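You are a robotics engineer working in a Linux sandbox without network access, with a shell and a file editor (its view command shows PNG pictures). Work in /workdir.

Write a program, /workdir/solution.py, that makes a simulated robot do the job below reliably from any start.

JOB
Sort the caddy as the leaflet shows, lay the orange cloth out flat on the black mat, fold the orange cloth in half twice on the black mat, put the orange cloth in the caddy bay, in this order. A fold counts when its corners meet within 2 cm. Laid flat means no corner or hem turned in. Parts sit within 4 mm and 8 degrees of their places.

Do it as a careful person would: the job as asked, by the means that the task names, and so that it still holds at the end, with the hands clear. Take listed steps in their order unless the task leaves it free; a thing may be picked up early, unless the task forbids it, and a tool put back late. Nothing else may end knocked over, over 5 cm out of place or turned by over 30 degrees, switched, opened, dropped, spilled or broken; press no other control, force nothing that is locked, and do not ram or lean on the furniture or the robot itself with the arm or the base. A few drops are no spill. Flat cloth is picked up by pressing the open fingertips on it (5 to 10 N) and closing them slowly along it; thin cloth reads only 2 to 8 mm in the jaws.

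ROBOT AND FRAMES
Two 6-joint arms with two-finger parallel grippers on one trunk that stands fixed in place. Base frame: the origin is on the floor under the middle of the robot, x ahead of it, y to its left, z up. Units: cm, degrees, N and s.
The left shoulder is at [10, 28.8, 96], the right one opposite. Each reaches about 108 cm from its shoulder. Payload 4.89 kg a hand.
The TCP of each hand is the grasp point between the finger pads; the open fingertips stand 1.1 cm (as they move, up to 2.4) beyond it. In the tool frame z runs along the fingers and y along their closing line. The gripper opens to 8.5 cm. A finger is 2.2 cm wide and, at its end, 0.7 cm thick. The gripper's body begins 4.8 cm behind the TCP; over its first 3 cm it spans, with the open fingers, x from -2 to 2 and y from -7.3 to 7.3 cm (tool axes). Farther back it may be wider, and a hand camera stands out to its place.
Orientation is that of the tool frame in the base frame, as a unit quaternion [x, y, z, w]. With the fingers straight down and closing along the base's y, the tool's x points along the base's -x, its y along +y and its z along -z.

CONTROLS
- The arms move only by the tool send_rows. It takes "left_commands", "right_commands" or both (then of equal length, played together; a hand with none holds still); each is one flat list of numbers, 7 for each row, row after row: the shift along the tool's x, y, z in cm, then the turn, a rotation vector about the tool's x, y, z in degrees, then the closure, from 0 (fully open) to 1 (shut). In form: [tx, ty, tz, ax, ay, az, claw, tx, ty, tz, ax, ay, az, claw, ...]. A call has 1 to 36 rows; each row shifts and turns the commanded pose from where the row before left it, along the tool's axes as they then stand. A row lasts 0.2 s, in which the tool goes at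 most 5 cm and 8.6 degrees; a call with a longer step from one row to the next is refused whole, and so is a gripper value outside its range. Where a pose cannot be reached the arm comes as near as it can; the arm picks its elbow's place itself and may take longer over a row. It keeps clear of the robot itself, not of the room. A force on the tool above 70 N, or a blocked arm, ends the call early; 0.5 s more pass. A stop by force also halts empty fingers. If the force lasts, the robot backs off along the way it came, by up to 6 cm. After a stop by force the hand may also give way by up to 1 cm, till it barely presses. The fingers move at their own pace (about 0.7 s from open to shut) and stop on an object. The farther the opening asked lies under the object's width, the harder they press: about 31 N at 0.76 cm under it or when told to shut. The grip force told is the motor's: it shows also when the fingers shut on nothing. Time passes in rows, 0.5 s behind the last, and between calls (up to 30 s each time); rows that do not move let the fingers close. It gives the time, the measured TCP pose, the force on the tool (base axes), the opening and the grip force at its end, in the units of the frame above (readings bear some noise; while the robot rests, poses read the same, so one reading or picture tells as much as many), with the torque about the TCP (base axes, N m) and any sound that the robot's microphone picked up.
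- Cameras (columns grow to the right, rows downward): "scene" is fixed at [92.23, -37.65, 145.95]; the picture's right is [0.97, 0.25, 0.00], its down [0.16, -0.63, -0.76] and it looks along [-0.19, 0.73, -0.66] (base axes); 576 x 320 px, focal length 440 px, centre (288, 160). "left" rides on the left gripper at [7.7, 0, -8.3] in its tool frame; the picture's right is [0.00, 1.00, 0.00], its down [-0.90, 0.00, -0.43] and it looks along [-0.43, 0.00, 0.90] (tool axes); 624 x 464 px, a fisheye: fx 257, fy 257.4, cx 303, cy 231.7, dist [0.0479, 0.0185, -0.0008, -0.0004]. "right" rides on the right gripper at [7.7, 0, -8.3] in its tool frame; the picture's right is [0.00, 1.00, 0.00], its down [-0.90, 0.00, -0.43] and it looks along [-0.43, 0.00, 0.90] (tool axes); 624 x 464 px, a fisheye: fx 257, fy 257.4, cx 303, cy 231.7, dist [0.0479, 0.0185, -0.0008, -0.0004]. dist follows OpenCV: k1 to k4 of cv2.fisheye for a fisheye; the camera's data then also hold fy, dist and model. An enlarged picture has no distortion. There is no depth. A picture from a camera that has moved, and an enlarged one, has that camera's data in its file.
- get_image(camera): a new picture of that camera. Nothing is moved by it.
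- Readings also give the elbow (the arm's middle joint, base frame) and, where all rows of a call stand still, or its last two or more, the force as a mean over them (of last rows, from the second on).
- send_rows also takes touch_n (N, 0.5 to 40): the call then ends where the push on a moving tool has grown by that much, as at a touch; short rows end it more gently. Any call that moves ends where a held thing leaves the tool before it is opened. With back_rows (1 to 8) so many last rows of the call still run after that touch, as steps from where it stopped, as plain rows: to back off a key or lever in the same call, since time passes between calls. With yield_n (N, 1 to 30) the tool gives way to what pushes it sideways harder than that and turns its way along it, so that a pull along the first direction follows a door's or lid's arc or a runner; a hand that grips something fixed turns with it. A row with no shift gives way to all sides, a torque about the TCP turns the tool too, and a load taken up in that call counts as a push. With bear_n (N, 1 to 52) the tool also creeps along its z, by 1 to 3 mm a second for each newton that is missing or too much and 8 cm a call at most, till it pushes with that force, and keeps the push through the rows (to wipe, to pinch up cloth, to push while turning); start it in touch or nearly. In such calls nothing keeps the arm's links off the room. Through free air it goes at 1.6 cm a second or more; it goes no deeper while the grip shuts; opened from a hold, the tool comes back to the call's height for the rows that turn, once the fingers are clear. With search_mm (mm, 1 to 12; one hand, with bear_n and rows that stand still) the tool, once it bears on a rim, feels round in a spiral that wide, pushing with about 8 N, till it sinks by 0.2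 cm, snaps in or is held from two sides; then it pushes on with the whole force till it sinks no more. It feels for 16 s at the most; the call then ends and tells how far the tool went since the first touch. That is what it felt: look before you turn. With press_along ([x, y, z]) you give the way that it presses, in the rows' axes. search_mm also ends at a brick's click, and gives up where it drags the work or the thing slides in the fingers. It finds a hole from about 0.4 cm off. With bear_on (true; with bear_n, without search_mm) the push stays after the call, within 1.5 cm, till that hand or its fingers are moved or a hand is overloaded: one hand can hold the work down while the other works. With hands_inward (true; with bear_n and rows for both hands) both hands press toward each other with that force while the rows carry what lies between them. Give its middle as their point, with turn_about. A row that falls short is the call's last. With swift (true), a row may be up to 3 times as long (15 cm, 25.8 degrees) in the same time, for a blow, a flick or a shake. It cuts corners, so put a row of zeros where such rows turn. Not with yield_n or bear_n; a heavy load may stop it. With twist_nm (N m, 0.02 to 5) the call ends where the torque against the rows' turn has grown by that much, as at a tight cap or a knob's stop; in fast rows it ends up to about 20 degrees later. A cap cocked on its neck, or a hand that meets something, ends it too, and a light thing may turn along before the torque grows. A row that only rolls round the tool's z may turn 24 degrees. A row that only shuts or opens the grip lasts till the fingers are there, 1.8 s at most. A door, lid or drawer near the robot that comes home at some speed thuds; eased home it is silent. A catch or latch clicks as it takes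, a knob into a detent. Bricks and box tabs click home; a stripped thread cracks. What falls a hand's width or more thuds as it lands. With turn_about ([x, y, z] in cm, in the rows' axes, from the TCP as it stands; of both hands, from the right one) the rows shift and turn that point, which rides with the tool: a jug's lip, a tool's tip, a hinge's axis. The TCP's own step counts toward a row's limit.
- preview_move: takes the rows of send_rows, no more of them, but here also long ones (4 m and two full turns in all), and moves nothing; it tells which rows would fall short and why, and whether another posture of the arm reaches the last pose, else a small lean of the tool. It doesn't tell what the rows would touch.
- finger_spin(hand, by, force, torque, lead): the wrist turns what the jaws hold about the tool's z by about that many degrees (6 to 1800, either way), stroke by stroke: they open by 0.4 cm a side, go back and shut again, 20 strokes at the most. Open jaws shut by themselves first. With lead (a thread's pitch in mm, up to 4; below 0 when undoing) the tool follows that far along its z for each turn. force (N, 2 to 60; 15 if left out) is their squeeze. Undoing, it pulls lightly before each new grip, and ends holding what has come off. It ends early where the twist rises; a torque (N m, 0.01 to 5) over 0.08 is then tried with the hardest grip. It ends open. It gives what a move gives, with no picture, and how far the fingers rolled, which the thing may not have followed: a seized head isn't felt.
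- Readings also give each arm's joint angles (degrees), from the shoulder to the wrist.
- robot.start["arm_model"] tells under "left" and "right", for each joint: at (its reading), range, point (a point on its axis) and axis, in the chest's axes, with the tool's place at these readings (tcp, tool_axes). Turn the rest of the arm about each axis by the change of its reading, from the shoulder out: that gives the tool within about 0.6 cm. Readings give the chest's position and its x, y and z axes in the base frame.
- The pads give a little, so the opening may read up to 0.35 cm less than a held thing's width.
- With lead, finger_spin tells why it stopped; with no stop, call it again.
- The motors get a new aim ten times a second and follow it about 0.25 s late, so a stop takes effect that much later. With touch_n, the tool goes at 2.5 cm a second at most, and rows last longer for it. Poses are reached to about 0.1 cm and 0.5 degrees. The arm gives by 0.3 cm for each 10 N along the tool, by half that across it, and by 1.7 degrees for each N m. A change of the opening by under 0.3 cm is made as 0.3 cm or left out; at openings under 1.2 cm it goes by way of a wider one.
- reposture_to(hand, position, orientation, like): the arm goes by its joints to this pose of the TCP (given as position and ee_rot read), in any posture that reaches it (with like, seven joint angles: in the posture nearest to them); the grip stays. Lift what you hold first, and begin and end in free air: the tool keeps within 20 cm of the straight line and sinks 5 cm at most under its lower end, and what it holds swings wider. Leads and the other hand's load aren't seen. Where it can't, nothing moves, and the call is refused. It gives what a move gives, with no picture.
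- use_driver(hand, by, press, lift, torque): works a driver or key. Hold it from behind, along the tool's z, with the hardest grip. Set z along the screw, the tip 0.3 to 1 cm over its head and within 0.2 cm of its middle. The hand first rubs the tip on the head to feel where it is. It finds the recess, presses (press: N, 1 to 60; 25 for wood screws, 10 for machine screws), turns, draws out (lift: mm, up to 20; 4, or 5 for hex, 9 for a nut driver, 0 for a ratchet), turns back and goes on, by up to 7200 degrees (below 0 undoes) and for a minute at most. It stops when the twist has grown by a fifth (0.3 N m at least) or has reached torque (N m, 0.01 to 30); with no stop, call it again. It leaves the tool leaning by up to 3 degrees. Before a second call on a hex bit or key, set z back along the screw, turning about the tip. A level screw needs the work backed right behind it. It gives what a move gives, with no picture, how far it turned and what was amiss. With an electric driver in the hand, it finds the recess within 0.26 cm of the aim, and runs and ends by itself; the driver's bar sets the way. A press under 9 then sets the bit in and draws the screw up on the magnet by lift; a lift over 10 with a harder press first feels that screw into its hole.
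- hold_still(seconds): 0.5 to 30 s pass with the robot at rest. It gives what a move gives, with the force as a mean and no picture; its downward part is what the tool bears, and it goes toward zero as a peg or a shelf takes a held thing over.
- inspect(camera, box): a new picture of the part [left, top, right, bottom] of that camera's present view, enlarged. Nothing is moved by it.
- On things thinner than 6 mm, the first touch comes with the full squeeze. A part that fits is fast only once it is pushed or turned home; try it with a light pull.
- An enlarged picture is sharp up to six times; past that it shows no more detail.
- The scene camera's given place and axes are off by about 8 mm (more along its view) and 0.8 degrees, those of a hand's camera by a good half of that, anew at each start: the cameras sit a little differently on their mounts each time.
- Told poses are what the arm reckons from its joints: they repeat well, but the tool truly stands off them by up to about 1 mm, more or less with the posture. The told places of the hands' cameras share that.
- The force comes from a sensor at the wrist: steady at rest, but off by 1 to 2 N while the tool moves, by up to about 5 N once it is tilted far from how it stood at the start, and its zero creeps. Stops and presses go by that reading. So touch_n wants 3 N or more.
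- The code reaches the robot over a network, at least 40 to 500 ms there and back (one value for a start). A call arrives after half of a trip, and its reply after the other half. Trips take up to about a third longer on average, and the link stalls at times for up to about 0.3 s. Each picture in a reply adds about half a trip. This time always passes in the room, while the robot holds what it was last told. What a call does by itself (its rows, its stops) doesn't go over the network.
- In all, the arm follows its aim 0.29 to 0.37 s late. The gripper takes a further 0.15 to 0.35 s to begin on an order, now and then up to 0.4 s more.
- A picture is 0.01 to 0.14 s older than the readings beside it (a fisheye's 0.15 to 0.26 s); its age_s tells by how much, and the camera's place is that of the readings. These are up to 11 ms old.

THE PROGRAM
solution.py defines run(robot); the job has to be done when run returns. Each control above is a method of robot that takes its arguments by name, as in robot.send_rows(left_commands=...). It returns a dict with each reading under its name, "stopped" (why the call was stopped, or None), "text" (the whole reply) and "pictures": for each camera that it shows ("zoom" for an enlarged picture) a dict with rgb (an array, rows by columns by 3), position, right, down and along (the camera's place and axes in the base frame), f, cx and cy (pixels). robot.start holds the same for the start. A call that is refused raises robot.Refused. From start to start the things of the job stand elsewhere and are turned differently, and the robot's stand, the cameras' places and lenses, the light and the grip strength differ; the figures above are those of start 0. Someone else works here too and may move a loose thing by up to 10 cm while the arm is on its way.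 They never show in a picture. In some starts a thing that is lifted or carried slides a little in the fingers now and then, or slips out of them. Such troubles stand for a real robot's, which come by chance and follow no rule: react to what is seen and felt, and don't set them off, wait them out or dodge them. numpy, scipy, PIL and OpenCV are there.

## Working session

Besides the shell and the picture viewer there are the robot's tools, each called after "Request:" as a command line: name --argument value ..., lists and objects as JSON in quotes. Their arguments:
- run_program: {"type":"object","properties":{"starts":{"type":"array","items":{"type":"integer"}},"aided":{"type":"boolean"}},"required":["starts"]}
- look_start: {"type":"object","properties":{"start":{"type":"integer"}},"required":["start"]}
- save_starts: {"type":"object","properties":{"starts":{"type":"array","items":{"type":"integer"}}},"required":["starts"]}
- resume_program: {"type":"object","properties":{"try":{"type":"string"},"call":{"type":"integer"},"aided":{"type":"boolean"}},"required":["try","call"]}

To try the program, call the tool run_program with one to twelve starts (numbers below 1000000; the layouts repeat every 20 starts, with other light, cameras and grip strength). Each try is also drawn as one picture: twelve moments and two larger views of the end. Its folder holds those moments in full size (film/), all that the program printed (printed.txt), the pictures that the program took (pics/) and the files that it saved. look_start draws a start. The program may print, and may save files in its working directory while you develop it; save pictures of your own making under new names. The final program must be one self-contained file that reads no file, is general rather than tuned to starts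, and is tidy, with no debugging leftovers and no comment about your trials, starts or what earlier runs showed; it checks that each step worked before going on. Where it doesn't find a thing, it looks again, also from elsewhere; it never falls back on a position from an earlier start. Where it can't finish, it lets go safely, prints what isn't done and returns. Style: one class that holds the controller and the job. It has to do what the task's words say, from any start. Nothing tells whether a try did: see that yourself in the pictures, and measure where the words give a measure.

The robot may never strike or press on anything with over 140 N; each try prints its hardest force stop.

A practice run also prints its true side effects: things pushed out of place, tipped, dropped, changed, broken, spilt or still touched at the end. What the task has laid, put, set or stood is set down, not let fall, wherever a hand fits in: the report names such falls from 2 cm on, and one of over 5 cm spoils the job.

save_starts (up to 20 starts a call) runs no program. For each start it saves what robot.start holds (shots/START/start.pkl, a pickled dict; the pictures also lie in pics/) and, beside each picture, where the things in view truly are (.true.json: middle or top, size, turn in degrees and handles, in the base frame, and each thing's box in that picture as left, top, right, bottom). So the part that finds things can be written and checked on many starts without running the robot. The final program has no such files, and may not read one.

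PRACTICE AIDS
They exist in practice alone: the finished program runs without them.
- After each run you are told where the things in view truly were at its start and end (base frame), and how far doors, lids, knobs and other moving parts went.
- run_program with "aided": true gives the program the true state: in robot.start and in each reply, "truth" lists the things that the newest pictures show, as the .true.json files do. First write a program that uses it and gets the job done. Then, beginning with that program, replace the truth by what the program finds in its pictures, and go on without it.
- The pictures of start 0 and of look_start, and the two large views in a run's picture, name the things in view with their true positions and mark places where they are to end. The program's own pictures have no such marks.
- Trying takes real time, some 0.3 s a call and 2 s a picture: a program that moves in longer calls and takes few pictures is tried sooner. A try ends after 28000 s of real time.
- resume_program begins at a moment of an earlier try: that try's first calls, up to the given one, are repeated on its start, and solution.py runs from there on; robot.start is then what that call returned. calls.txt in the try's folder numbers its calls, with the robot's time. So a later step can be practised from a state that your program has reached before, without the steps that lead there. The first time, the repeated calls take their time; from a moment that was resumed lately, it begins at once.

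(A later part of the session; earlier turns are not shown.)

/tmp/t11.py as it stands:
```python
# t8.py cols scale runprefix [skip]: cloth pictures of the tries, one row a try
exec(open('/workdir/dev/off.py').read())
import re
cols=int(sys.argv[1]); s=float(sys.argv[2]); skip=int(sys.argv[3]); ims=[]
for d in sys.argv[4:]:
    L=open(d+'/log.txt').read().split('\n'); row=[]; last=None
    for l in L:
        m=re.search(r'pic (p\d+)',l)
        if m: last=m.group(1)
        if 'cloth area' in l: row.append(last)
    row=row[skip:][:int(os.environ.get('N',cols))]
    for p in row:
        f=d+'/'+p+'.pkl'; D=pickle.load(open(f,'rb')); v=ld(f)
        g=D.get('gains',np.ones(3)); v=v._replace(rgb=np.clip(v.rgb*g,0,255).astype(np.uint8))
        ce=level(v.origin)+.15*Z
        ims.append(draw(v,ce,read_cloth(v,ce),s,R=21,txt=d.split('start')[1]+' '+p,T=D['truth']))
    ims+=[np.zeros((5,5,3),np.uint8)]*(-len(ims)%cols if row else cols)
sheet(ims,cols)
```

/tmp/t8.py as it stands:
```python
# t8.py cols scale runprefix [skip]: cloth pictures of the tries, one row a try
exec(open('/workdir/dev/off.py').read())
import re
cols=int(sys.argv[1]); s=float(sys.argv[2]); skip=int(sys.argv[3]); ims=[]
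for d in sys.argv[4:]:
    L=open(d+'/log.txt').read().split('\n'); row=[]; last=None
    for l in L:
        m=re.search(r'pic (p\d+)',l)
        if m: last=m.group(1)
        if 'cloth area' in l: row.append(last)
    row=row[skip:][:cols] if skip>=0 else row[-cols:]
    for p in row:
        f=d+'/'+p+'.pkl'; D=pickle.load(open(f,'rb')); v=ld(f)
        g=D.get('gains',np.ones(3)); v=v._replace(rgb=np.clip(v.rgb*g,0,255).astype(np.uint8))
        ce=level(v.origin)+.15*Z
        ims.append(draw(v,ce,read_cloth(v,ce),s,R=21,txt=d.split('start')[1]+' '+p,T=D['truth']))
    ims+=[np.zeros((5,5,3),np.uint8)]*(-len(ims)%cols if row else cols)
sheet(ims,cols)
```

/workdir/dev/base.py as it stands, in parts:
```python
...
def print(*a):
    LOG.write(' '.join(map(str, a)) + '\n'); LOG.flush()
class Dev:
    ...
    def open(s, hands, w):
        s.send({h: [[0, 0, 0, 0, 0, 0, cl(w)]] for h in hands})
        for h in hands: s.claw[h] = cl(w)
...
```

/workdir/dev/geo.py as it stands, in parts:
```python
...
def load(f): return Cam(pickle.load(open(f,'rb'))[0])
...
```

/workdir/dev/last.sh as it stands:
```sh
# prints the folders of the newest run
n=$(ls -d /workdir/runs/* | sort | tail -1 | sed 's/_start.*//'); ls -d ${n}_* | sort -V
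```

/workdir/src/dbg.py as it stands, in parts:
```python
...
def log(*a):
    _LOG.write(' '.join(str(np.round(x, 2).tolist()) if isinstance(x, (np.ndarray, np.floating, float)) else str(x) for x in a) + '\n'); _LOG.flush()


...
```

Request:
run_program --starts '[0,1,2,3,4,5,6,7]' --aided true

```text
start 0: the program ran to its end; ended at 284 s after 138 calls; force stops 0; side effects: none; picture: runs/032_start0/film.png
truly, at the start (base frame, cm): blue guitar polish bottle middle [83.8, 27.0, 79.1], turned -45.0 degrees; yellow fretboard oil bottle middle [88.5, 22.3, 78.6], turned -45.0 degrees; green string cleaner bottle middle [77.4, 25.3, 78.1], turned -45.0 degrees; white nut lubricant bottle middle [86.8, 15.9, 77.6], turned -45.0 degrees; red wax pot middle [75.7, 18.9, 76.5], turned -45.0 degrees; purple coarse fret eraser middle [80.4, 14.2, 76.7], turned -45.0 degrees; pink fine fret eraser middle [82.1, 20.6, 76.7], turned -45.0 degrees; orange cloth middle [96.6, 35.7, 75.6], its own corners [[96.6, 45.8, 74.1], [87.1, 35.0, 74.1], [99.2, 26.5, 74.1], [108.1, 36.4, 74.2]], 32% lying open; black mat top [66.5, 44.6, 74.2], turned -45.0 degrees; caddy bay top [82.1, 20.6, 74.7], turned -45.0 degrees
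truly, at the end (base frame, cm): blue guitar polish bottle middle [83.8, 27.0, 79.1], turned -45.0 degrees; yellow fretboard oil bottle middle [88.5, 22.3, 78.6], turned -45.0 degrees; green string cleaner bottle middle [77.4, 25.3, 78.1], turned -45.0 degrees; white nut lubricant bottle middle [86.8, 15.9, 77.6], turned -45.0 degrees; red wax pot middle [75.7, 18.9, 76.5], turned -45.0 degrees; purple coarse fret eraser middle [80.4, 14.2, 76.7], turned -45.0 degrees; pink fine fret eraser middle [82.1, 20.6, 76.7], turned -45.0 degrees; orange cloth middle [48.8, 48.7, 75.0], its own corners [[45.3, 38.5, 74.1], [57.4, 35.6, 74.9], [50.8, 40.0, 74.7], [39.8, 57.5, 75.6]], 43% lying open; black mat top [66.5, 44.6, 74.2], turned -45.0 degrees; caddy bay top [82.1, 20.6, 74.7], turned -45.0 degrees; blue t-shirt middle [32.8, 81.8, 77.1], its own corners (two of the hem, then the upper outer ends) [[25.4, 80.7, 74.4], [29.5, 80.1, 74.4], [39.2, 78.4, 74.3], [22.3, 84.5, 74.3]], the middle of its top edge [43.8, 88.8, 75.6], 18% lying open

start 1: the program ran to its end; ended at 765 s after 374 calls; force stops 0; side effects: none; picture: runs/032_start1/film.png
truly, at the start (base frame, cm): blue guitar polish bottle middle [83.8, 27.0, 79.1], turned -45.0 degrees; yellow fretboard oil bottle middle [88.5, 22.3, 78.6], turned -45.0 degrees; green string cleaner bottle middle [77.4, 25.2, 78.1], turned -45.0 degrees; white nut lubricant bottle middle [86.8, 15.9, 77.6], turned -45.0 degrees; red wax pot middle [75.7, 18.9, 76.5], turned -45.0 degrees; purple coarse fret eraser middle [80.4, 14.2, 76.7], turned -45.0 degrees; pink fine fret eraser middle [82.1, 20.6, 76.7], turned -45.0 degrees; orange cloth middle [96.6, 35.7, 75.6], its own corners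 [[96.6, 45.8, 74.1], [87.1, 35.0, 74.1], [99.2, 26.5, 74.1], [108.1, 36.4, 74.2]], 32% lying open; black mat top [66.5, 44.6, 74.2], turned -45.0 degrees; caddy bay top [82.1, 20.6, 74.7], turned -45.0 degrees; blue t-shirt middle [32.9, 81.8, 77.1], its own corners (two of the hem, then the upper outer ends) [[25.4, 80.7, 74.4], [29.5, 80.1, 74.4], [39.2, 78.3, 74.3], [22.3, 84.5, 74.3]], the middle of its top edge [43.8, 88.8, 75.6], 18% lying open
truly, at the end (base frame, cm): blue guitar polish bottle middle [83.8, 27.0, 79.1], turned -45.0 degrees; yellow fretboard oil bottle middle [88.5, 22.3, 78.6], turned -45.0 degrees; green string cleaner bottle middle [77.4, 25.2, 78.1], turned -45.0 degrees; white nut lubricant bottle middle [86.8, 15.9, 77.6], turned -45.0 degrees; red wax pot middle [75.7, 18.9, 76.5], turned -45.0 degrees; purple coarse fret eraser middle [80.4, 14.2, 76.7], turned -45.0 degrees; pink fine fret eraser middle [82.1, 20.6, 76.7], turned -45.0 degrees; orange cloth middle [66.0, 43.9, 74.5], its own corners [[66.6, 63.5, 74.3], [46.8, 43.6, 74.3], [66.2, 25.0, 74.3], [84.0, 46.4, 74.3]], 96% lying open; black mat top [66.5, 44.6, 74.2], turned -45.0 degrees; caddy bay top [82.1, 20.6, 74.7], turned -45.0 degrees; leaflet middle [102.5, 57.9, 87.3], turned -44.0 degrees; care kit caddy middle [86.3, 16.3, 75.3], turned -45.0 degrees

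start 2: the program ran to its end; ended at 320 s after 135 calls; force stops 0; side effects: none; picture: runs/032_start2/film.png
truly, at the start (base frame, cm): blue guitar polish bottle middle [83.8, 27.0, 79.1], turned -45.0 degrees; yellow fretboard oil bottle middle [88.5, 22.3, 78.6], turned -45.0 degrees; green string cleaner bottle middle [77.4, 25.2, 78.1], turned -45.0 degrees; white nut lubricant bottle middle [86.8, 15.9, 77.6], turned -45.0 degrees; red wax pot middle [75.7, 18.9, 76.5], turned -45.0 degrees; purple coarse fret eraser middle [80.4, 14.2, 76.7], turned -45.0 degrees; pink fine fret eraser middle [82.1, 20.6, 76.7], turned -45.0 degrees; orange cloth middle [96.6, 35.7, 75.6], its own corners [[96.6, 45.8, 74.1], [87.1, 35.0, 74.1], [99.2, 26.5, 74.1], [108.1, 36.4, 74.2]], 32% lying open; black mat top [66.5, 44.6, 74.2], turned -45.0 degrees; caddy bay top [82.1, 20.6, 74.7], turned -45.0 degrees; blue t-shirt middle [32.9, 81.8, 77.1], its own corners (two of the hem, then the upper outer ends) [[25.4, 80.7, 74.4], [29.5, 80.1, 74.4], [39.2, 78.3, 74.3], [22.3, 84.5, 74.3]], the middle of its top edge [43.8, 88.8, 75.6], 18% lying open; care kit caddy middle [86.3, 16.3, 75.3], turned -45.0 degrees
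truly, at the end (base frame, cm): blue guitar polish bottle middle [83.8, 27.0, 79.1], turned -45.0 degrees; yellow fretboard oil bottle middle [88.5, 22.3, 78.6], turned -45.0 degrees; green string cleaner bottle middle [77.4, 25.2, 78.1], turned -45.0 degrees; white nut lubricant bottle middle [86.8, 15.9, 77.6], turned -45.0 degrees; red wax pot middle [75.7, 18.9, 76.5], turned -45.0 degrees; purple coarse fret eraser middle [80.4, 14.2, 76.7], turned -45.0 degrees; pink fine fret eraser middle [82.1, 20.6, 76.7], turned -45.0 degrees; orange cloth middle [57.3, 47.7, 74.8], its own corners [[75.5, 44.4, 74.3], [61.9, 57.0, 74.3], [40.8, 46.2, 75.2], [61.2, 55.7, 74.5]], 43% lying open; black mat top [66.5, 44.6, 74.2], turned -45.0 degrees; caddy bay top [82.1, 20.6, 74.7], turned -45.0 degrees; blue t-shirt middle [32.9, 81.8, 77.1], its own corners (two of the hem, then the upper outer ends) [[25.4, 80.7, 74.4], [29.5, 80.1, 74.4], [39.2, 78.3, 74.3], [22.3, 84.5, 74.3]], the middle of its top edge [43.8, 88.8, 75.6], 18% lying open

start 3: the program ran to its end; ended at 826 s after 382 calls; force stops 0; side effects: none; picture: runs/032_start3/film.png
truly, at the start (base frame, cm): blue guitar polish bottle middle [83.8, 27.0, 79.1], turned -45.0 degrees; yellow fretboard oil bottle middle [88.5, 22.3, 78.6], turned -45.0 degrees; green string cleaner bottle middle [77.4, 25.2, 78.1], turned -45.0 degrees; white nut lubricant bottle middle [86.8, 15.9, 77.6], turned -45.0 degrees; red wax pot middle [75.7, 18.9, 76.5], turned -45.0 degrees; purple coarse fret eraser middle [80.4, 14.2, 76.7], turned -45.0 degrees; pink fine fret eraser middle [82.1, 20.6, 76.7], turned -45.0 degrees; orange cloth middle [96.6, 35.7, 75.6], its own corners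 [[96.6, 45.8, 74.1], [87.1, 35.0, 74.1], [99.2, 26.5, 74.1], [108.1, 36.4, 74.2]], 32% lying open; black mat top [66.5, 44.6, 74.2], turned -45.0 degrees; caddy bay top [82.1, 20.6, 74.7], turned -45.0 degrees; care kit caddy middle [86.3, 16.3, 75.3], turned -45.0 degrees
truly, at the end (base frame, cm): blue guitar polish bottle middle [83.8, 27.0, 79.1], turned -45.0 degrees; yellow fretboard oil bottle middle [88.5, 22.3, 78.6], turned -45.0 degrees; green string cleaner bottle middle [77.4, 25.2, 78.1], turned -45.0 degrees; white nut lubricant bottle middle [86.8, 15.9, 77.6], turned -45.0 degrees; red wax pot middle [75.7, 18.9, 76.5], turned -45.0 degrees; purple coarse fret eraser middle [80.4, 14.2, 76.7], turned -45.0 degrees; pink fine fret eraser middle [82.1, 20.6, 76.7], turned -45.0 degrees; orange cloth middle [66.6, 44.4, 74.4], its own corners [[65.8, 64.0, 74.4], [47.2, 43.1, 74.3], [68.0, 25.4, 74.3], [84.7, 47.7, 74.3]], 97% lying open; black mat top [66.5, 44.6, 74.2], turned -45.0 degrees; caddy bay top [82.1, 20.6, 74.7], turned -45.0 degrees; leaflet middle [110.2, 52.1, 87.3], turned -44.0 degrees; care kit caddy middle [86.3, 16.3, 75.3], turned -45.0 degrees

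start 4: the program ran to its end; ended at 816 s after 327 calls; force stops 0; side effects: none; picture: runs/032_start4/film.png
truly, at the start (base frame, cm): blue guitar polish bottle middle [83.8, 27.0, 79.1], turned -45.0 degrees; yellow fretboard oil bottle middle [88.5, 22.3, 78.6], turned -45.0 degrees; green string cleaner bottle middle [77.4, 25.3, 78.1], turned -45.0 degrees; white nut lubricant bottle middle [86.8, 15.9, 77.6], turned -45.0 degrees; red wax pot middle [75.7, 18.9, 76.5], turned -45.0 degrees; purple coarse fret eraser middle [80.4, 14.2, 76.7], turned -45.0 degrees; pink fine fret eraser middle [82.1, 20.6, 76.7], turned -45.0 degrees; orange cloth middle [96.6, 35.7, 75.6], its own corners [[96.6, 45.8, 74.1], [87.1, 35.0, 74.1], [99.2, 26.5, 74.1], [108.1, 36.4, 74.2]], 32% lying open; black mat top [66.5, 44.6, 74.2], turned -45.0 degrees; caddy bay top [82.1, 20.6, 74.7], turned -45.0 degrees; blue t-shirt middle [32.8, 81.8, 77.1], its own corners (two of the hem, then the upper outer ends) [[25.4, 80.7, 74.4], [29.5, 80.1, 74.4], [39.2, 78.4, 74.3], [22.3, 84.5, 74.3]], the middle of its top edge [43.8, 88.8, 75.6], 18% lying open
truly, at the end (base frame, cm): blue guitar polish bottle middle [83.8, 27.0, 79.1], turned -45.0 degrees; yellow fretboard oil bottle middle [88.5, 22.3, 78.6], turned -45.0 degrees; green string cleaner bottle middle [77.4, 25.3, 78.1], turned -45.0 degrees; white nut lubricant bottle middle [86.8, 15.9, 77.6], turned -45.0 degrees; red wax pot middle [75.7, 18.9, 76.5], turned -45.0 degrees; purple coarse fret eraser middle [80.4, 14.2, 76.7], turned -45.0 degrees; pink fine fret eraser middle [82.1, 20.6, 76.7], turned -45.0 degrees; orange cloth middle [66.0, 43.5, 74.4], its own corners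 [[67.3, 63.1, 74.4], [47.0, 43.8, 74.3], [64.6, 24.8, 74.3], [84.7, 44.2, 74.3]], 96% lying open; black mat top [66.5, 44.6, 74.2], turned -45.0 degrees; caddy bay top [82.1, 20.6, 74.7], turned -45.0 degrees; leaflet middle [100.9, 60.1, 87.3], turned -49.0 degrees; care kit caddy middle [86.3, 16.4, 75.3], turned -45.0 degrees

start 5: the program ran to its end; ended at 806 s after 350 calls; force stops 0; side effects: none; picture: runs/032_start5/film.png
truly, at the start (base frame, cm): blue guitar polish bottle middle [83.8, 27.0, 79.1], turned -45.0 degrees; yellow fretboard oil bottle middle [88.5, 22.3, 78.6], turned -45.0 degrees; green string cleaner bottle middle [77.4, 25.2, 78.1], turned -45.0 degrees; white nut lubricant bottle middle [86.8, 15.9, 77.6], turned -45.0 degrees; red wax pot middle [75.7, 18.9, 76.5], turned -45.0 degrees; purple coarse fret eraser middle [80.4, 14.2, 76.7], turned -45.0 degrees; pink fine fret eraser middle [82.1, 20.6, 76.7], turned -45.0 degrees; orange cloth middle [96.6, 35.7, 75.6], its own corners [[96.6, 45.8, 74.1], [87.1, 35.0, 74.1], [99.2, 26.5, 74.1], [108.1, 36.4, 74.2]], 32% lying open; black mat top [66.5, 44.6, 74.2], turned -45.0 degrees; caddy bay top [82.1, 20.6, 74.7], turned -45.0 degrees; blue t-shirt middle [32.9, 81.8, 77.1], its own corners (two of the hem, then the upper outer ends) [[25.4, 80.7, 74.4], [29.5, 80.1, 74.4], [39.2, 78.3, 74.3], [22.3, 84.5, 74.3]], the middle of its top edge [43.8, 88.8, 75.6], 18% lying open
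truly, at the end (base frame, cm): blue guitar polish bottle middle [83.8, 27.0, 79.1], turned -45.0 degrees; yellow fretboard oil bottle middle [88.5, 22.3, 78.6], turned -45.0 degrees; green string cleaner bottle middle [77.4, 25.2, 78.1], turned -45.0 degrees; white nut lubricant bottle middle [86.8, 15.9, 77.6], turned -45.0 degrees; red wax pot middle [75.7, 18.9, 76.5], turned -45.0 degrees; purple coarse fret eraser middle [80.4, 14.2, 76.7], turned -45.0 degrees; pink fine fret eraser middle [82.1, 20.6, 76.7], turned -45.0 degrees; orange cloth middle [66.9, 43.7, 74.4], its own corners [[69.3, 63.0, 74.4], [47.9, 45.2, 74.3], [65.3, 25.0, 74.3], [85.4, 43.8, 74.3]], 94% lying open; black mat top [66.5, 44.6, 74.2], turned -45.0 degrees; caddy bay top [82.1, 20.6, 74.7], turned -45.0 degrees; leaflet middle [111.6, 50.3, 87.3], turned -44.0 degrees; care kit caddy middle [86.3, 16.3, 75.3], turned -45.0 degrees

start 6: the program ran to its end; ended at 864 s after 415 calls; force stops 0; side effects: none; picture: runs/032_start6/film.png
truly, at the start (base frame, cm): blue guitar polish bottle middle [83.8, 27.0, 79.1], turned -45.0 degrees; yellow fretboard oil bottle middle [88.5, 22.3, 78.6], turned -45.0 degrees; green string cleaner bottle middle [77.4, 25.2, 78.1], turned -45.0 degrees; white nut lubricant bottle middle [86.8, 15.9, 77.6], turned -45.0 degrees; red wax pot middle [75.7, 18.9, 76.5], turned -45.0 degrees; purple coarse fret eraser middle [80.4, 14.2, 76.7], turned -45.0 degrees; pink fine fret eraser middle [82.1, 20.6, 76.7], turned -45.0 degrees; orange cloth middle [96.6, 35.7, 75.6], its own corners [[96.6, 45.8, 74.1], [87.1, 35.0, 74.1], [99.2, 26.5, 74.1], [108.1, 36.4, 74.2]], 32% lying open; black mat top [66.5, 44.6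, 74.2], turned -45.0 degrees; caddy bay top [82.1, 20.6, 74.7], turned -45.0 degrees; care kit caddy middle [86.3, 16.3, 75.3], turned -45.0 degrees; blue t-shirt middle [32.9, 81.8, 77.1], its own corners (two of the hem, then the upper outer ends) [[25.4, 80.7, 74.4], [29.5, 80.1, 74.4], [39.2, 78.3, 74.3], [22.3, 84.5, 74.3]], the middle of its top edge [43.8, 88.8, 75.6], 18% lying open
truly, at the end (base frame, cm): blue guitar polish bottle middle [83.8, 27.0, 79.1], turned -45.0 degrees; yellow fretboard oil bottle middle [88.5, 22.3, 78.6], turned -45.0 degrees; green string cleaner bottle middle [77.4, 25.2, 78.1], turned -45.0 degrees; white nut lubricant bottle middle [86.8, 15.9, 77.6], turned -45.0 degrees; red wax pot middle [75.7, 18.9, 76.5], turned -45.0 degrees; purple coarse fret eraser middle [80.4, 14.2, 76.7], turned -45.0 degrees; pink fine fret eraser middle [82.1, 20.6, 76.7], turned -45.0 degrees; orange cloth middle [66.0, 43.9, 74.4], its own corners [[66.2, 63.5, 74.4], [46.6, 43.8, 74.3], [66.1, 24.9, 74.3], [84.3, 46.1, 74.3]], 97% lying open; black mat top [66.5, 44.6, 74.2], turned -45.0 degrees; caddy bay top [82.1, 20.6, 74.7], turned -45.0 degrees; leaflet middle [108.9, 55.8, 87.3], turned -47.0 degrees; care kit caddy middle [86.3, 16.3, 75.3], turned -45.0 degrees

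start 7: the program ran to its end; ended at 683 s after 351 calls; force stops 0; side effects: none; picture: runs/032_start7/film.png
truly, at the start (base frame, cm): blue guitar polish bottle middle [83.8, 27.0, 79.1], turned -45.0 degrees; yellow fretboard oil bottle middle [88.5, 22.3, 78.6], turned -45.0 degrees; green string cleaner bottle middle [77.4, 25.2, 78.1], turned -45.0 degrees; white nut lubricant bottle middle [86.8, 15.9, 77.6], turned -45.0 degrees; red wax pot middle [75.7, 18.9, 76.5], turned -45.0 degrees; purple coarse fret eraser middle [80.4, 14.2, 76.7], turned -45.0 degrees; pink fine fret eraser middle [82.1, 20.6, 76.7], turned -45.0 degrees; orange cloth middle [96.6, 35.7, 75.6], its own corners [[96.6, 45.8, 74.1], [87.1, 35.0, 74.1], [99.2, 26.5, 74.1], [108.1, 36.4, 74.2]], 32% lying open; black mat top [66.5, 44.6, 74.2], turned -45.0 degrees; caddy bay top [82.1, 20.6, 74.7], turned -45.0 degrees
truly, at the end (base frame, cm): blue guitar polish bottle middle [83.8, 27.0, 79.1], turned -45.0 degrees; yellow fretboard oil bottle middle [88.5, 22.3, 78.6], turned -45.0 degrees; green string cleaner bottle middle [77.4, 25.2, 78.1], turned -45.0 degrees; white nut lubricant bottle middle [86.8, 15.9, 77.6], turned -45.0 degrees; red wax pot middle [75.7, 18.9, 76.5], turned -45.0 degrees; purple coarse fret eraser middle [80.4, 14.2, 76.7], turned -45.0 degrees; pink fine fret eraser middle [82.1, 20.6, 76.7], turned -45.0 degrees; orange cloth middle [65.5, 44.2, 74.5], its own corners [[66.2, 63.4, 74.3], [46.4, 43.6, 74.3], [66.0, 25.4, 74.3], [83.5, 47.2, 74.3]], 94% lying open; black mat top [66.5, 44.6, 74.2], turned -45.0 degrees; caddy bay top [82.1, 20.6, 74.7], turned -45.0 degrees; leaflet middle [103.8, 55.3, 87.3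], turned -45.0 degrees; care kit caddy middle [86.3, 16.3, 75.3], turned -45.0 degrees
```

```bash
cd /workdir; python3 /tmp/sum.py $(sh dev/last.sh) | cut -c1-500; cat > /tmp/f3.py <<'E'
import sys,numpy as np,pickle,cv2
R=[]
for d in sys.argv[1:]:
    for l in open(d+'/log.txt'):
        if l.startswith('TRIAL'):
            t=eval(l[6:]); t['d']=d
            if t['after'] is None or t['before'] is None: continue
            b=np.array(t['before']); m=b.mean(0); o=sorted(range(4),key=lambda k:(b[k,1]>m[1],b[k,0]>m[0])); b=b[o]; a=np.array(t['after'])[o]
            s=''
            for h,(i,k) in enumerate(((0,1),(2,3))):
                u=(b[k]-b[i])[:2]; u/=np.linalg.norm(u); p=np.array(t['spots'][h])[:2]
                s+=' %s off %5.2f pull %.1f %.1f diff %4.1f op %.2f |'%('RL'[h],(p-(b[i]+b[k])[:2]/2)@u,(a[i]-b[i])[:2]@u,-(a[k]-b[k])[:2]@u,np.linalg.norm(a[k][:2]-p)-np.linalg.norm(a[i][:2]-p),t['op'][h])
            R.append(((t['w'],t['inset'],t['off']),s,t))
R.sort(key=lambda r:r[0])
for k,s,t in R: print(*k,s)
ims=[]
for k,s,t in R:
    for h in (0,1):
        im=cv2.resize(pickle.load(open(t['d']+'/p%03d.pkl'%(t['n']+h),'rb'))['pic']['rgb'][:,:,::-1],(140,110),interpolation=cv2.INTER_AREA)
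        cv2.putText(im,'%s %s %s '%k+'RL'[h],(2,104),0,.42,(255,255,255),1); ims.append(im)
ims+=[ims[0]*0]*(-len(ims)%12)
cv2.imwrite('/workdir/v/m.png',np.vstack([np.hstack(ims[i:i+12]) for i in range(0,len(ims),12)]))
E
python3 /tmp/f3.py $(sh dev/last.sh)
```

```text
0: | A0.31 sweep | A0.83 pull1 | A0.8 pull3 | A0.94 pull2 | A0.95 pull1 | A0.92 pull3 | A0.96 pull1 | A0.95 pull0 | A0.91 pull2 | A0.95 shake out P0.19 | A0.41 pull2 | A0.41 pull0 | A0.4(m7.9) trial(j, *j.lay_flat(j.see_cloth()), float(w), float(off), float(inset)) RuntimeError: the cloth would not lie flat
1: | A0.31 sweep | A0.9 pull2 | A0.95 pull0 | A0.97 pull1 | A1.0 c3 | A1.01 c2 | A1.01 P0.28/0.24 | A0.98 pull3 | A1.02 c1 | A1.02 P0.28/0.24 | A0.88 pull3 | A1.01 c1 | A1.01 c0 | A1.01 P0.28/0.28 | A0.93 pull2 | A1.01 c0 | A1.02 c1 | A1.01 P0.28/0.28 | A0.95 pull2 | A1.02 c0 | A1.02 P0.32/0.28 | A0.95 pull2 | A1.02 c0 | A1.02 c1 | A1.02 P0.28/0.28 | A0.94 pull3 | A1.02 c1 | A1.02 P0.24/0.16 | A0.92 pull2 | A1.02 c0 | A1.02 c1 | A1.02 P0.24/0.24 DONE
2: | A0.31 sweep | A0.8 pull1 | A0.83 pull3 | A0.83 pull1 | A0.84 pull2 | A0.83 pull0 | A0.84 pull2 | A0.85 pull0 | A0.84 shake out P0.14 | A0.34 pull3 | A0.35 pull2 | A0.39 pull0 | A0.4 trial(j, *j.lay_flat(j.see_cloth()), float(w), float(off), float(inset)) RuntimeError: the cloth would not lie flat
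3: | A0.31 sweep | A0.89 pull2 | A0.95 pull0 | A0.97 pull1 | A1.0 c3 | A1.0 c2 | A1.01 P0.27/0.27 | A0.96 pull2 | A1.01 c0 | A1.01 P0.23/0.27 | A0.96 pull2 | A1.01 c0 | A1.01 c1 | A1.01 P0.23/0.15 | A0.95 pull2 | A1.01 c0 | A1.01 c1 | A1.01 P0.23/0.23 | A0.93 pull2 | A1.01 c0 | A1.01 c1 | A1.01 P0.19/0.19 | A0.94 pull2 | A1.01 c0 | A1.01 c1 | A1.01 P0.27/0.27 | A0.93 pull2 | A1.01 c0 | A1.01 c1 | A1.01 P0.27/0.27 | A0.97 pull2 | A1.01 c0 | A1.01 P0.23/0.23 DONE
4: | A0.31 sweep | A0.89 pull2 | A0.95 pull0 | A0.98 pull1 | A1.0 c3 | A1.0 c2 | A1.0 #89 STOP stopped in row 3 (left hand): the held thing left the tool; the comman P0.25/0.0 #96 STOP stopped in row 3 (left hand): the held thing left the tool; the comman P0.0 | A0.96 pull3 | A1.01 c1 | A1.01 #131 STOP stopped in row 3 (left hand): the held thing left the tool; the comman P0.0/0.0 #140 STOP stopped in row 3 (left hand): the held thing left the tool; the comman P0.0/0.0 | A0.94 pull2 | A1.0 c0 | 
5: | A0.31 sweep | A0.89 pull2 | A0.96 pull0 | A0.98 c2 | A0.99 P0.28/0.24 | A0.94 pull2 | A1.0 c0 | A1.0 c1 | A1.0 P0.32/0.28 | A0.93 pull3 | A1.0 c1 | A1.0 P0.28/0.24 | A0.94 pull2 | A1.01 c0 | A1.01 c1 | A1.01 P0.24/0.32 | A0.95 pull3 | A1.01 c1 | A1.01 P0.2/0.16 | A0.91 pull3 | A0.99 c1 | A1.0 P0.24/0.24 | A0.92 pull2 | A1.01 c0 | A1.01 c1 | A1.01 P0.24/0.24 | A0.86 pull3 | A1.0 c1 | A1.0 P0.24/0.24 DONE
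6: | A0.31 sweep | A0.89 pull2 | A0.94 pull0 | A0.97 pull1 | A1.0 c3 | A1.0 c2 | A1.01 #89 STOP stopped in row 3 (left hand): the held thing left the tool; the comman P0.0/0.0 #98 STOP stopped in row 3 (right hand): the held thing left the tool; the comma P0.0/0.15 | A0.94 pull2 | A1.0 c0 | A1.0 c1 | A1.0 P0.0/0.0 P0.23/0.15 | A0.89 pull2 | A1.0 c0 | A1.0 c1 | A1.0 P0.19/0.27 | A0.95 pull3 | A1.0 c1 | A1.01 #228 STOP stopped in row 3 (left hand): the held thing left the tool; the comman P0.19/0.
7: | A0.31 sweep | A0.89 pull2 | A0.95 pull0 | A0.97 pull1 | A1.0 c3 | A1.0 c2 | A1.0 P0.24/0.15 | A0.95 pull3 | A1.01 c1 | A1.01 P0.27/0.24 | A0.98 P0.24/0.41 | A0.89 pull3 | A1.0 c1 | A1.0 P0.27/0.27 | A0.92 pull3 | A1.0 c1 | A1.0 P0.27/0.27 | A0.93 pull3 | A1.0 c1 | A1.0 c0 | A1.01 P0.24/0.24 | A0.92 pull3 | A1.01 c1 | A1.01 P0.24/0.15 | A0.93 pull2 | A1.01 c0 | A1.01 c1 | A1.01 #334 STOP stopped in row 2 (left hand): the held thing left the tool; the comman P0.0/0.0 P0.0/0.15 DONE
3.0 1.0 -0.4  R off -0.31 pull 0.9 2.6 diff -1.0 op 0.00 | L off -0.31 pull 0.9 0.6 diff  0.9 op 0.00 |
3.0 1.0 -0.4  R off -0.36 pull 0.8 0.9 diff  0.6 op 0.00 | L off -0.39 pull 1.2 2.3 diff -0.2 op 0.15 |
3.0 1.0 0.0  R off  0.13 pull 0.9 2.9 diff -2.2 op 0.11 | L off  0.04 pull 1.8 1.4 diff  0.1 op 0.15 |
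3.0 1.0 0.4  R off  0.47 pull 0.9 3.1 diff -3.2 op 0.23 | L off  0.35 pull 3.4 2.1 diff  0.1 op 0.15 |
3.0 1.6 -0.4  R off -0.38 pull 1.7 2.5 diff  0.0 op 0.19 | L off -0.44 pull 1.7 1.7 diff  0.8 op 0.15 |
3.0 1.6 0.0  R off -0.00 pull 2.1 2.2 diff -0.0 op 0.24 | L off -0.05 pull 2.2 1.9 diff  0.3 op 0.16 |
3.0 1.6 0.0  R off -0.06 pull 2.1 2.9 diff -0.6 op 0.20 | L off -0.10 pull 2.2 1.6 diff  0.8 op 0.16 |
3.0 1.6 0.4  R off  0.43 pull -1.4 2.1 diff -4.3 op 0.00 | L off  0.35 pull 1.4 2.5 diff -2.4 op 0.15 |
3.6 1.0 -0.4  R off -0.33 pull 1.8 2.2 diff  0.3 op 0.25 | L off -0.33 pull 2.3 1.1 diff  1.7 op 0.00 |
3.6 1.0 -0.4  R off -0.37 pull 1.9 2.3 diff  0.3 op 0.24 | L off -0.40 pull 1.6 2.1 diff  0.2 op 0.15 |
3.6 1.0 0.0  R off  0.02 pull 2.1 1.9 diff  0.1 op 0.27 | L off -0.01 pull 1.8 2.2 diff -0.4 op 0.27 |
3.6 1.0 0.4  R off  0.60 pull 1.3 1.4 diff -1.3 op 0.15 | L off  0.45 pull 2.6 2.0 diff -0.4 op 0.32 |
3.6 1.6 -0.4  R off -0.41 pull 1.6 2.4 diff  0.1 op 0.19 | L off -0.32 pull 2.6 2.3 diff  0.8 op 0.19 |
3.6 1.6 -0.4  R off -0.37 pull 2.1 1.8 diff  1.0 op 0.24 | L off -0.34 pull 4.6 1.5 diff  3.2 op 0.41 |
3.6 1.6 0.0  R off  0.05 pull 2.2 1.8 diff  0.2 op 0.19 | L off  0.05 pull 2.2 2.3 diff -0.2 op 0.27 |
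3.6 1.6 0.4  R off  0.38 pull 2.5 1.7 diff -0.0 op 0.24 | L off  0.33 pull 2.4 2.6 diff -0.7 op 0.24 |
4.4 1.0 -0.4  R off -0.37 pull 1.8 2.4 diff  0.1 op 0.23 | L off -0.34 pull 2.1 2.4 diff  0.3 op 0.15 |
4.4 1.0 -0.4  R off -0.35 pull 1.8 2.2 diff  0.3 op 0.24 | L off -0.38 pull 1.9 2.4 diff  0.2 op 0.15 |
4.4 1.0 0.0  R off  0.07 pull 2.2 1.8 diff  0.2 op 0.25 | L off  0.03 pull 1.9 2.6 diff -0.7 op 0.25 |
4.4 1.0 0.4  R off  0.50 pull 2.4 1.3 diff  0.0 op 0.24 | L off  0.37 pull 2.3 2.3 diff -0.7 op 0.24 |
4.4 1.0 0.4  R off  0.41 pull 2.6 1.4 diff  0.3 op 0.24 | L off  0.36 pull 2.0 2.4 diff -1.1 op 0.24 |
4.4 1.6 -0.4  R off -0.37 pull 2.0 2.2 diff  0.6 op 0.24 | L off -0.48 pull 3.6 2.1 diff  2.1 op 0.24 |
4.4 1.6 0.0  R off  0.04 pull 2.1 1.8 diff  0.1 op 0.23 | L off -0.01 pull 2.0 2.8 diff -0.7 op 0.23 |
4.4 1.6 0.4  R off  0.37 pull 2.6 1.8 diff  0.1 op 0.23 | L off  0.45 pull 2.2 2.2 diff -0.9 op 0.23 |
4.4 1.6 0.4  R off  0.51 pull 2.6 1.3 diff  0.2 op 0.24 | L off  0.42 pull 2.1 2.7 diff -1.3 op 0.24 |
5.0 1.0 -0.4  R off -0.38 pull 1.7 2.1 diff  0.3 op 0.27 | L off -0.32 pull 1.6 3.0 diff -0.8 op 0.27 |
5.0 1.0 -0.4  R off -0.35 pull 1.8 2.2 diff  0.4 op 0.27 | L off -0.35 pull 1.8 2.8 diff -0.3 op 0.27 |
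5.0 1.0 0.0  R off  0.07 pull 2.0 1.8 diff -0.0 op 0.27 | L off  0.10 pull 2.0 2.5 diff -0.7 op 0.27 |
5.0 1.0 0.0  R off  0.06 pull 2.4 1.8 diff  0.5 op 0.27 | L off  0.04 pull 1.6 2.6 diff -1.0 op 0.27 |
5.0 1.0 0.4  R off  0.47 pull 2.5 1.6 diff  0.0 op 0.28 | L off  0.37 pull 2.2 2.3 diff -0.8 op 0.28 |
5.0 1.0 0.4  R off  0.42 pull 2.6 1.5 diff  0.3 op 0.24 | L off  0.37 pull 2.3 2.3 diff -0.6 op 0.32 |
5.0 1.6 -0.4  R off -0.34 pull 1.9 2.2 diff  0.4 op 0.27 | L off -0.26 pull 1.6 3.0 diff -0.9 op 0.27 |
5.0 1.6 -0.4  R off -0.30 pull 1.8 2.2 diff  0.2 op 0.27 | L off -0.38 pull 1.9 3.2 diff -0.5 op 0.27 |
5.0 1.6 0.0  R off  0.03 pull 2.4 2.1 diff  0.2 op 0.28 | L off -0.02 pull 3.9 2.7 diff  1.0 op 0.24 |
5.0 1.6 0.4  R off  0.43 pull 2.8 1.6 diff  0.3 op 0.23 | L off  0.50 pull 2.3 2.3 diff -0.9 op 0.27 |
5.0 1.6 0.4  R off  0.47 pull 2.5 1.7 diff -0.2 op 0.27 | L off  0.40 pull 2.5 2.4 diff -0.7 op 0.27 |
5.7 1.0 -0.4  R off -0.39 pull 1.7 2.3 diff  0.2 op 0.28 | L off -0.46 pull 3.1 1.6 diff  2.2 op 0.24 |
5.7 1.0 0.0  R off  0.06 pull 2.3 2.1 diff  0.1 op 0.23 | L off  0.09 pull 2.3 2.5 diff -0.4 op 0.23 |
5.7 1.0 0.0  R off  0.05 pull 2.3 2.0 diff  0.2 op 0.27 | L off  0.02 pull 1.8 2.5 diff -0.7 op 0.24 |
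5.7 1.0 0.4  R off  0.44 pull 2.5 1.6 diff  0.1 op 0.28 | L off  0.37 pull 2.3 2.2 diff -0.6 op 0.28 |
5.7 1.0 0.4  R off  0.34 pull 2.5 1.7 diff  0.2 op 0.32 | L off  0.29 pull 2.6 2.5 diff -0.5 op 0.28 |
5.7 1.6 -0.4  R off -0.33 pull 2.3 2.5 diff  0.5 op 0.28 | L off -0.48 pull 3.1 3.6 diff  0.5 op 0.28 |
5.7 1.6 -0.4  R off -0.40 pull 1.9 2.4 diff  0.4 op 0.28 | L off -0.52 pull 3.4 1.3 diff  2.8 op 0.24 |
5.7 1.6 0.0  R off  0.01 pull 2.3 2.0 diff  0.3 op 0.32 | L off -0.05 pull 2.1 2.5 diff -0.3 op 0.28 |
5.7 1.6 0.0  R off -0.07 pull 2.1 2.1 diff  0.1 op 0.28 | L off -0.08 pull 1.9 2.8 diff -0.7 op 0.24 |
5.7 1.6 0.4  R off  0.43 pull 2.7 3.1 diff -1.2 op 0.32 | L off  0.45 pull 3.0 2.1 diff -0.1 op 0.25 |
```

View /workdir/v/m.png

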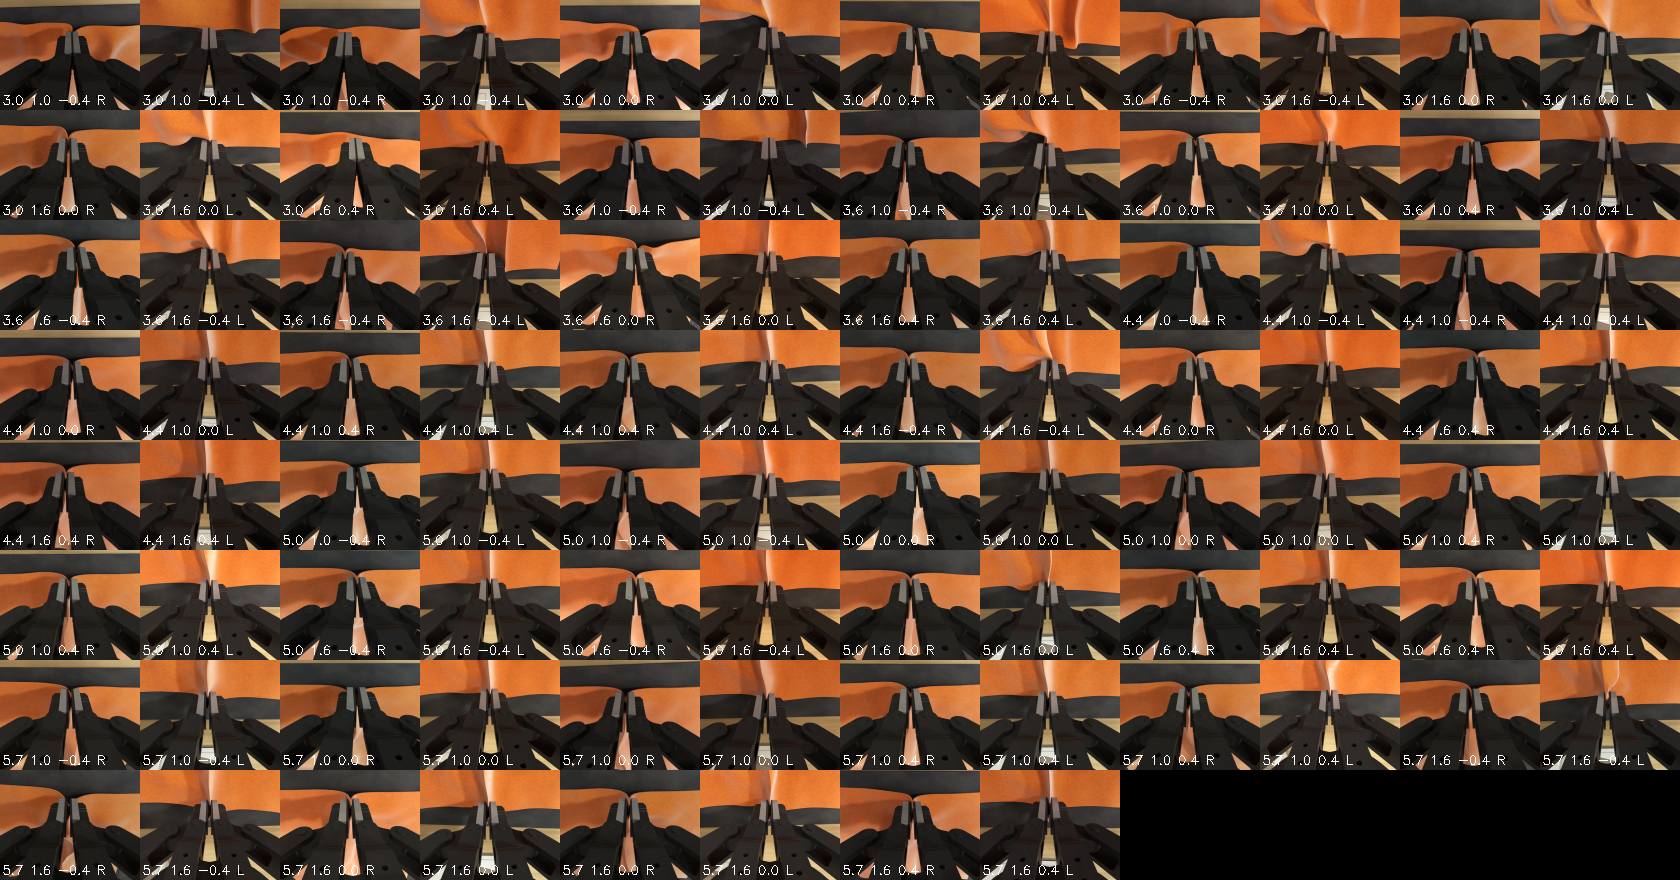

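```bash
cd /workdir; N=6 python3 /tmp/t11.py 6 6 1 runs/032_start0 runs/032_start2 runs/031_start7 runs/031_start19; for d in runs/0{28,29,30,31,32}*; do awk -v d=$d '/^sweep/{s=$0; f=1} f&&/cloth area/{printf "%s %s A%s; ", substr(d,6), substr(s,7,14), $3; exit}' $d/log.txt; done
```

```text
029_start1 [21.37, 7.75,  A0.88; 029_start10 [21.21, 7.78,  A0.89; 029_start11 [21.42, 7.79,  A0.89; 029_start12 [21.27, 7.7, - A0.89; 029_start13 [21.31, 7.74,  A0.75; 029_start14 [21.36, 7.78,  A0.88; 029_start15 [21.31, 7.71,  A0.9; 029_start2 [21.27, 7.71,  A0.89; 029_start3 [21.27, 7.71,  A0.9; 030_start0 [21.25, 7.78,  A0.88; 030_start10 [21.26, 7.79,  A0.89; 030_start13 [21.31, 7.79,  A0.89; 030_start16 [21.26, 7.73,  A0.89; 030_start17 [21.37, 7.7, - A0.84; 030_start18 [21.32, 7.75,  A0.9; 030_start19 [21.31, 7.76,  A0.89; 030_start3 [21.36, 7.75,  A0.89; 030_start4 [21.3, 7.82, - A0.89; 030_start5 [21.3, 7.72, - A0.89; 030_start6 [21.25, 7.77,  A0.89; 030_start7 [21.32, 7.71,  A0.89; 031_start0 [21.25, 7.77,  A0.88; 031_start16 [21.25, 7.72,  A0.88; 031_start17 [21.27, 7.71,  A0.9; 031_start19 [21.25, 7.74,  A0.7; 031_start4 [21.33, 7.76,  A0.89; 031_start5 [21.25, 7.7, - A0.89; 031_start6 [21.37, 7.79,  A0.89; 031_start7 [21.31, 7.7, - A0.82; 032_start0 [21.25, 7.73,  A0.83; 032_start1 [21.37, 7.76,  A0.9; 032_start2 [21.32, 7.74,  A0.8; 032_start3 [21.19, 7.79,  A0.89; 032_start4 [21.36, 7.84,  A0.89; 032_start5 [21.24, 7.66,  A0.89; 032_start6 [21.32, 7.78,  A0.89; 032_start7 [21.3, 7.77, - A0.89; 
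```

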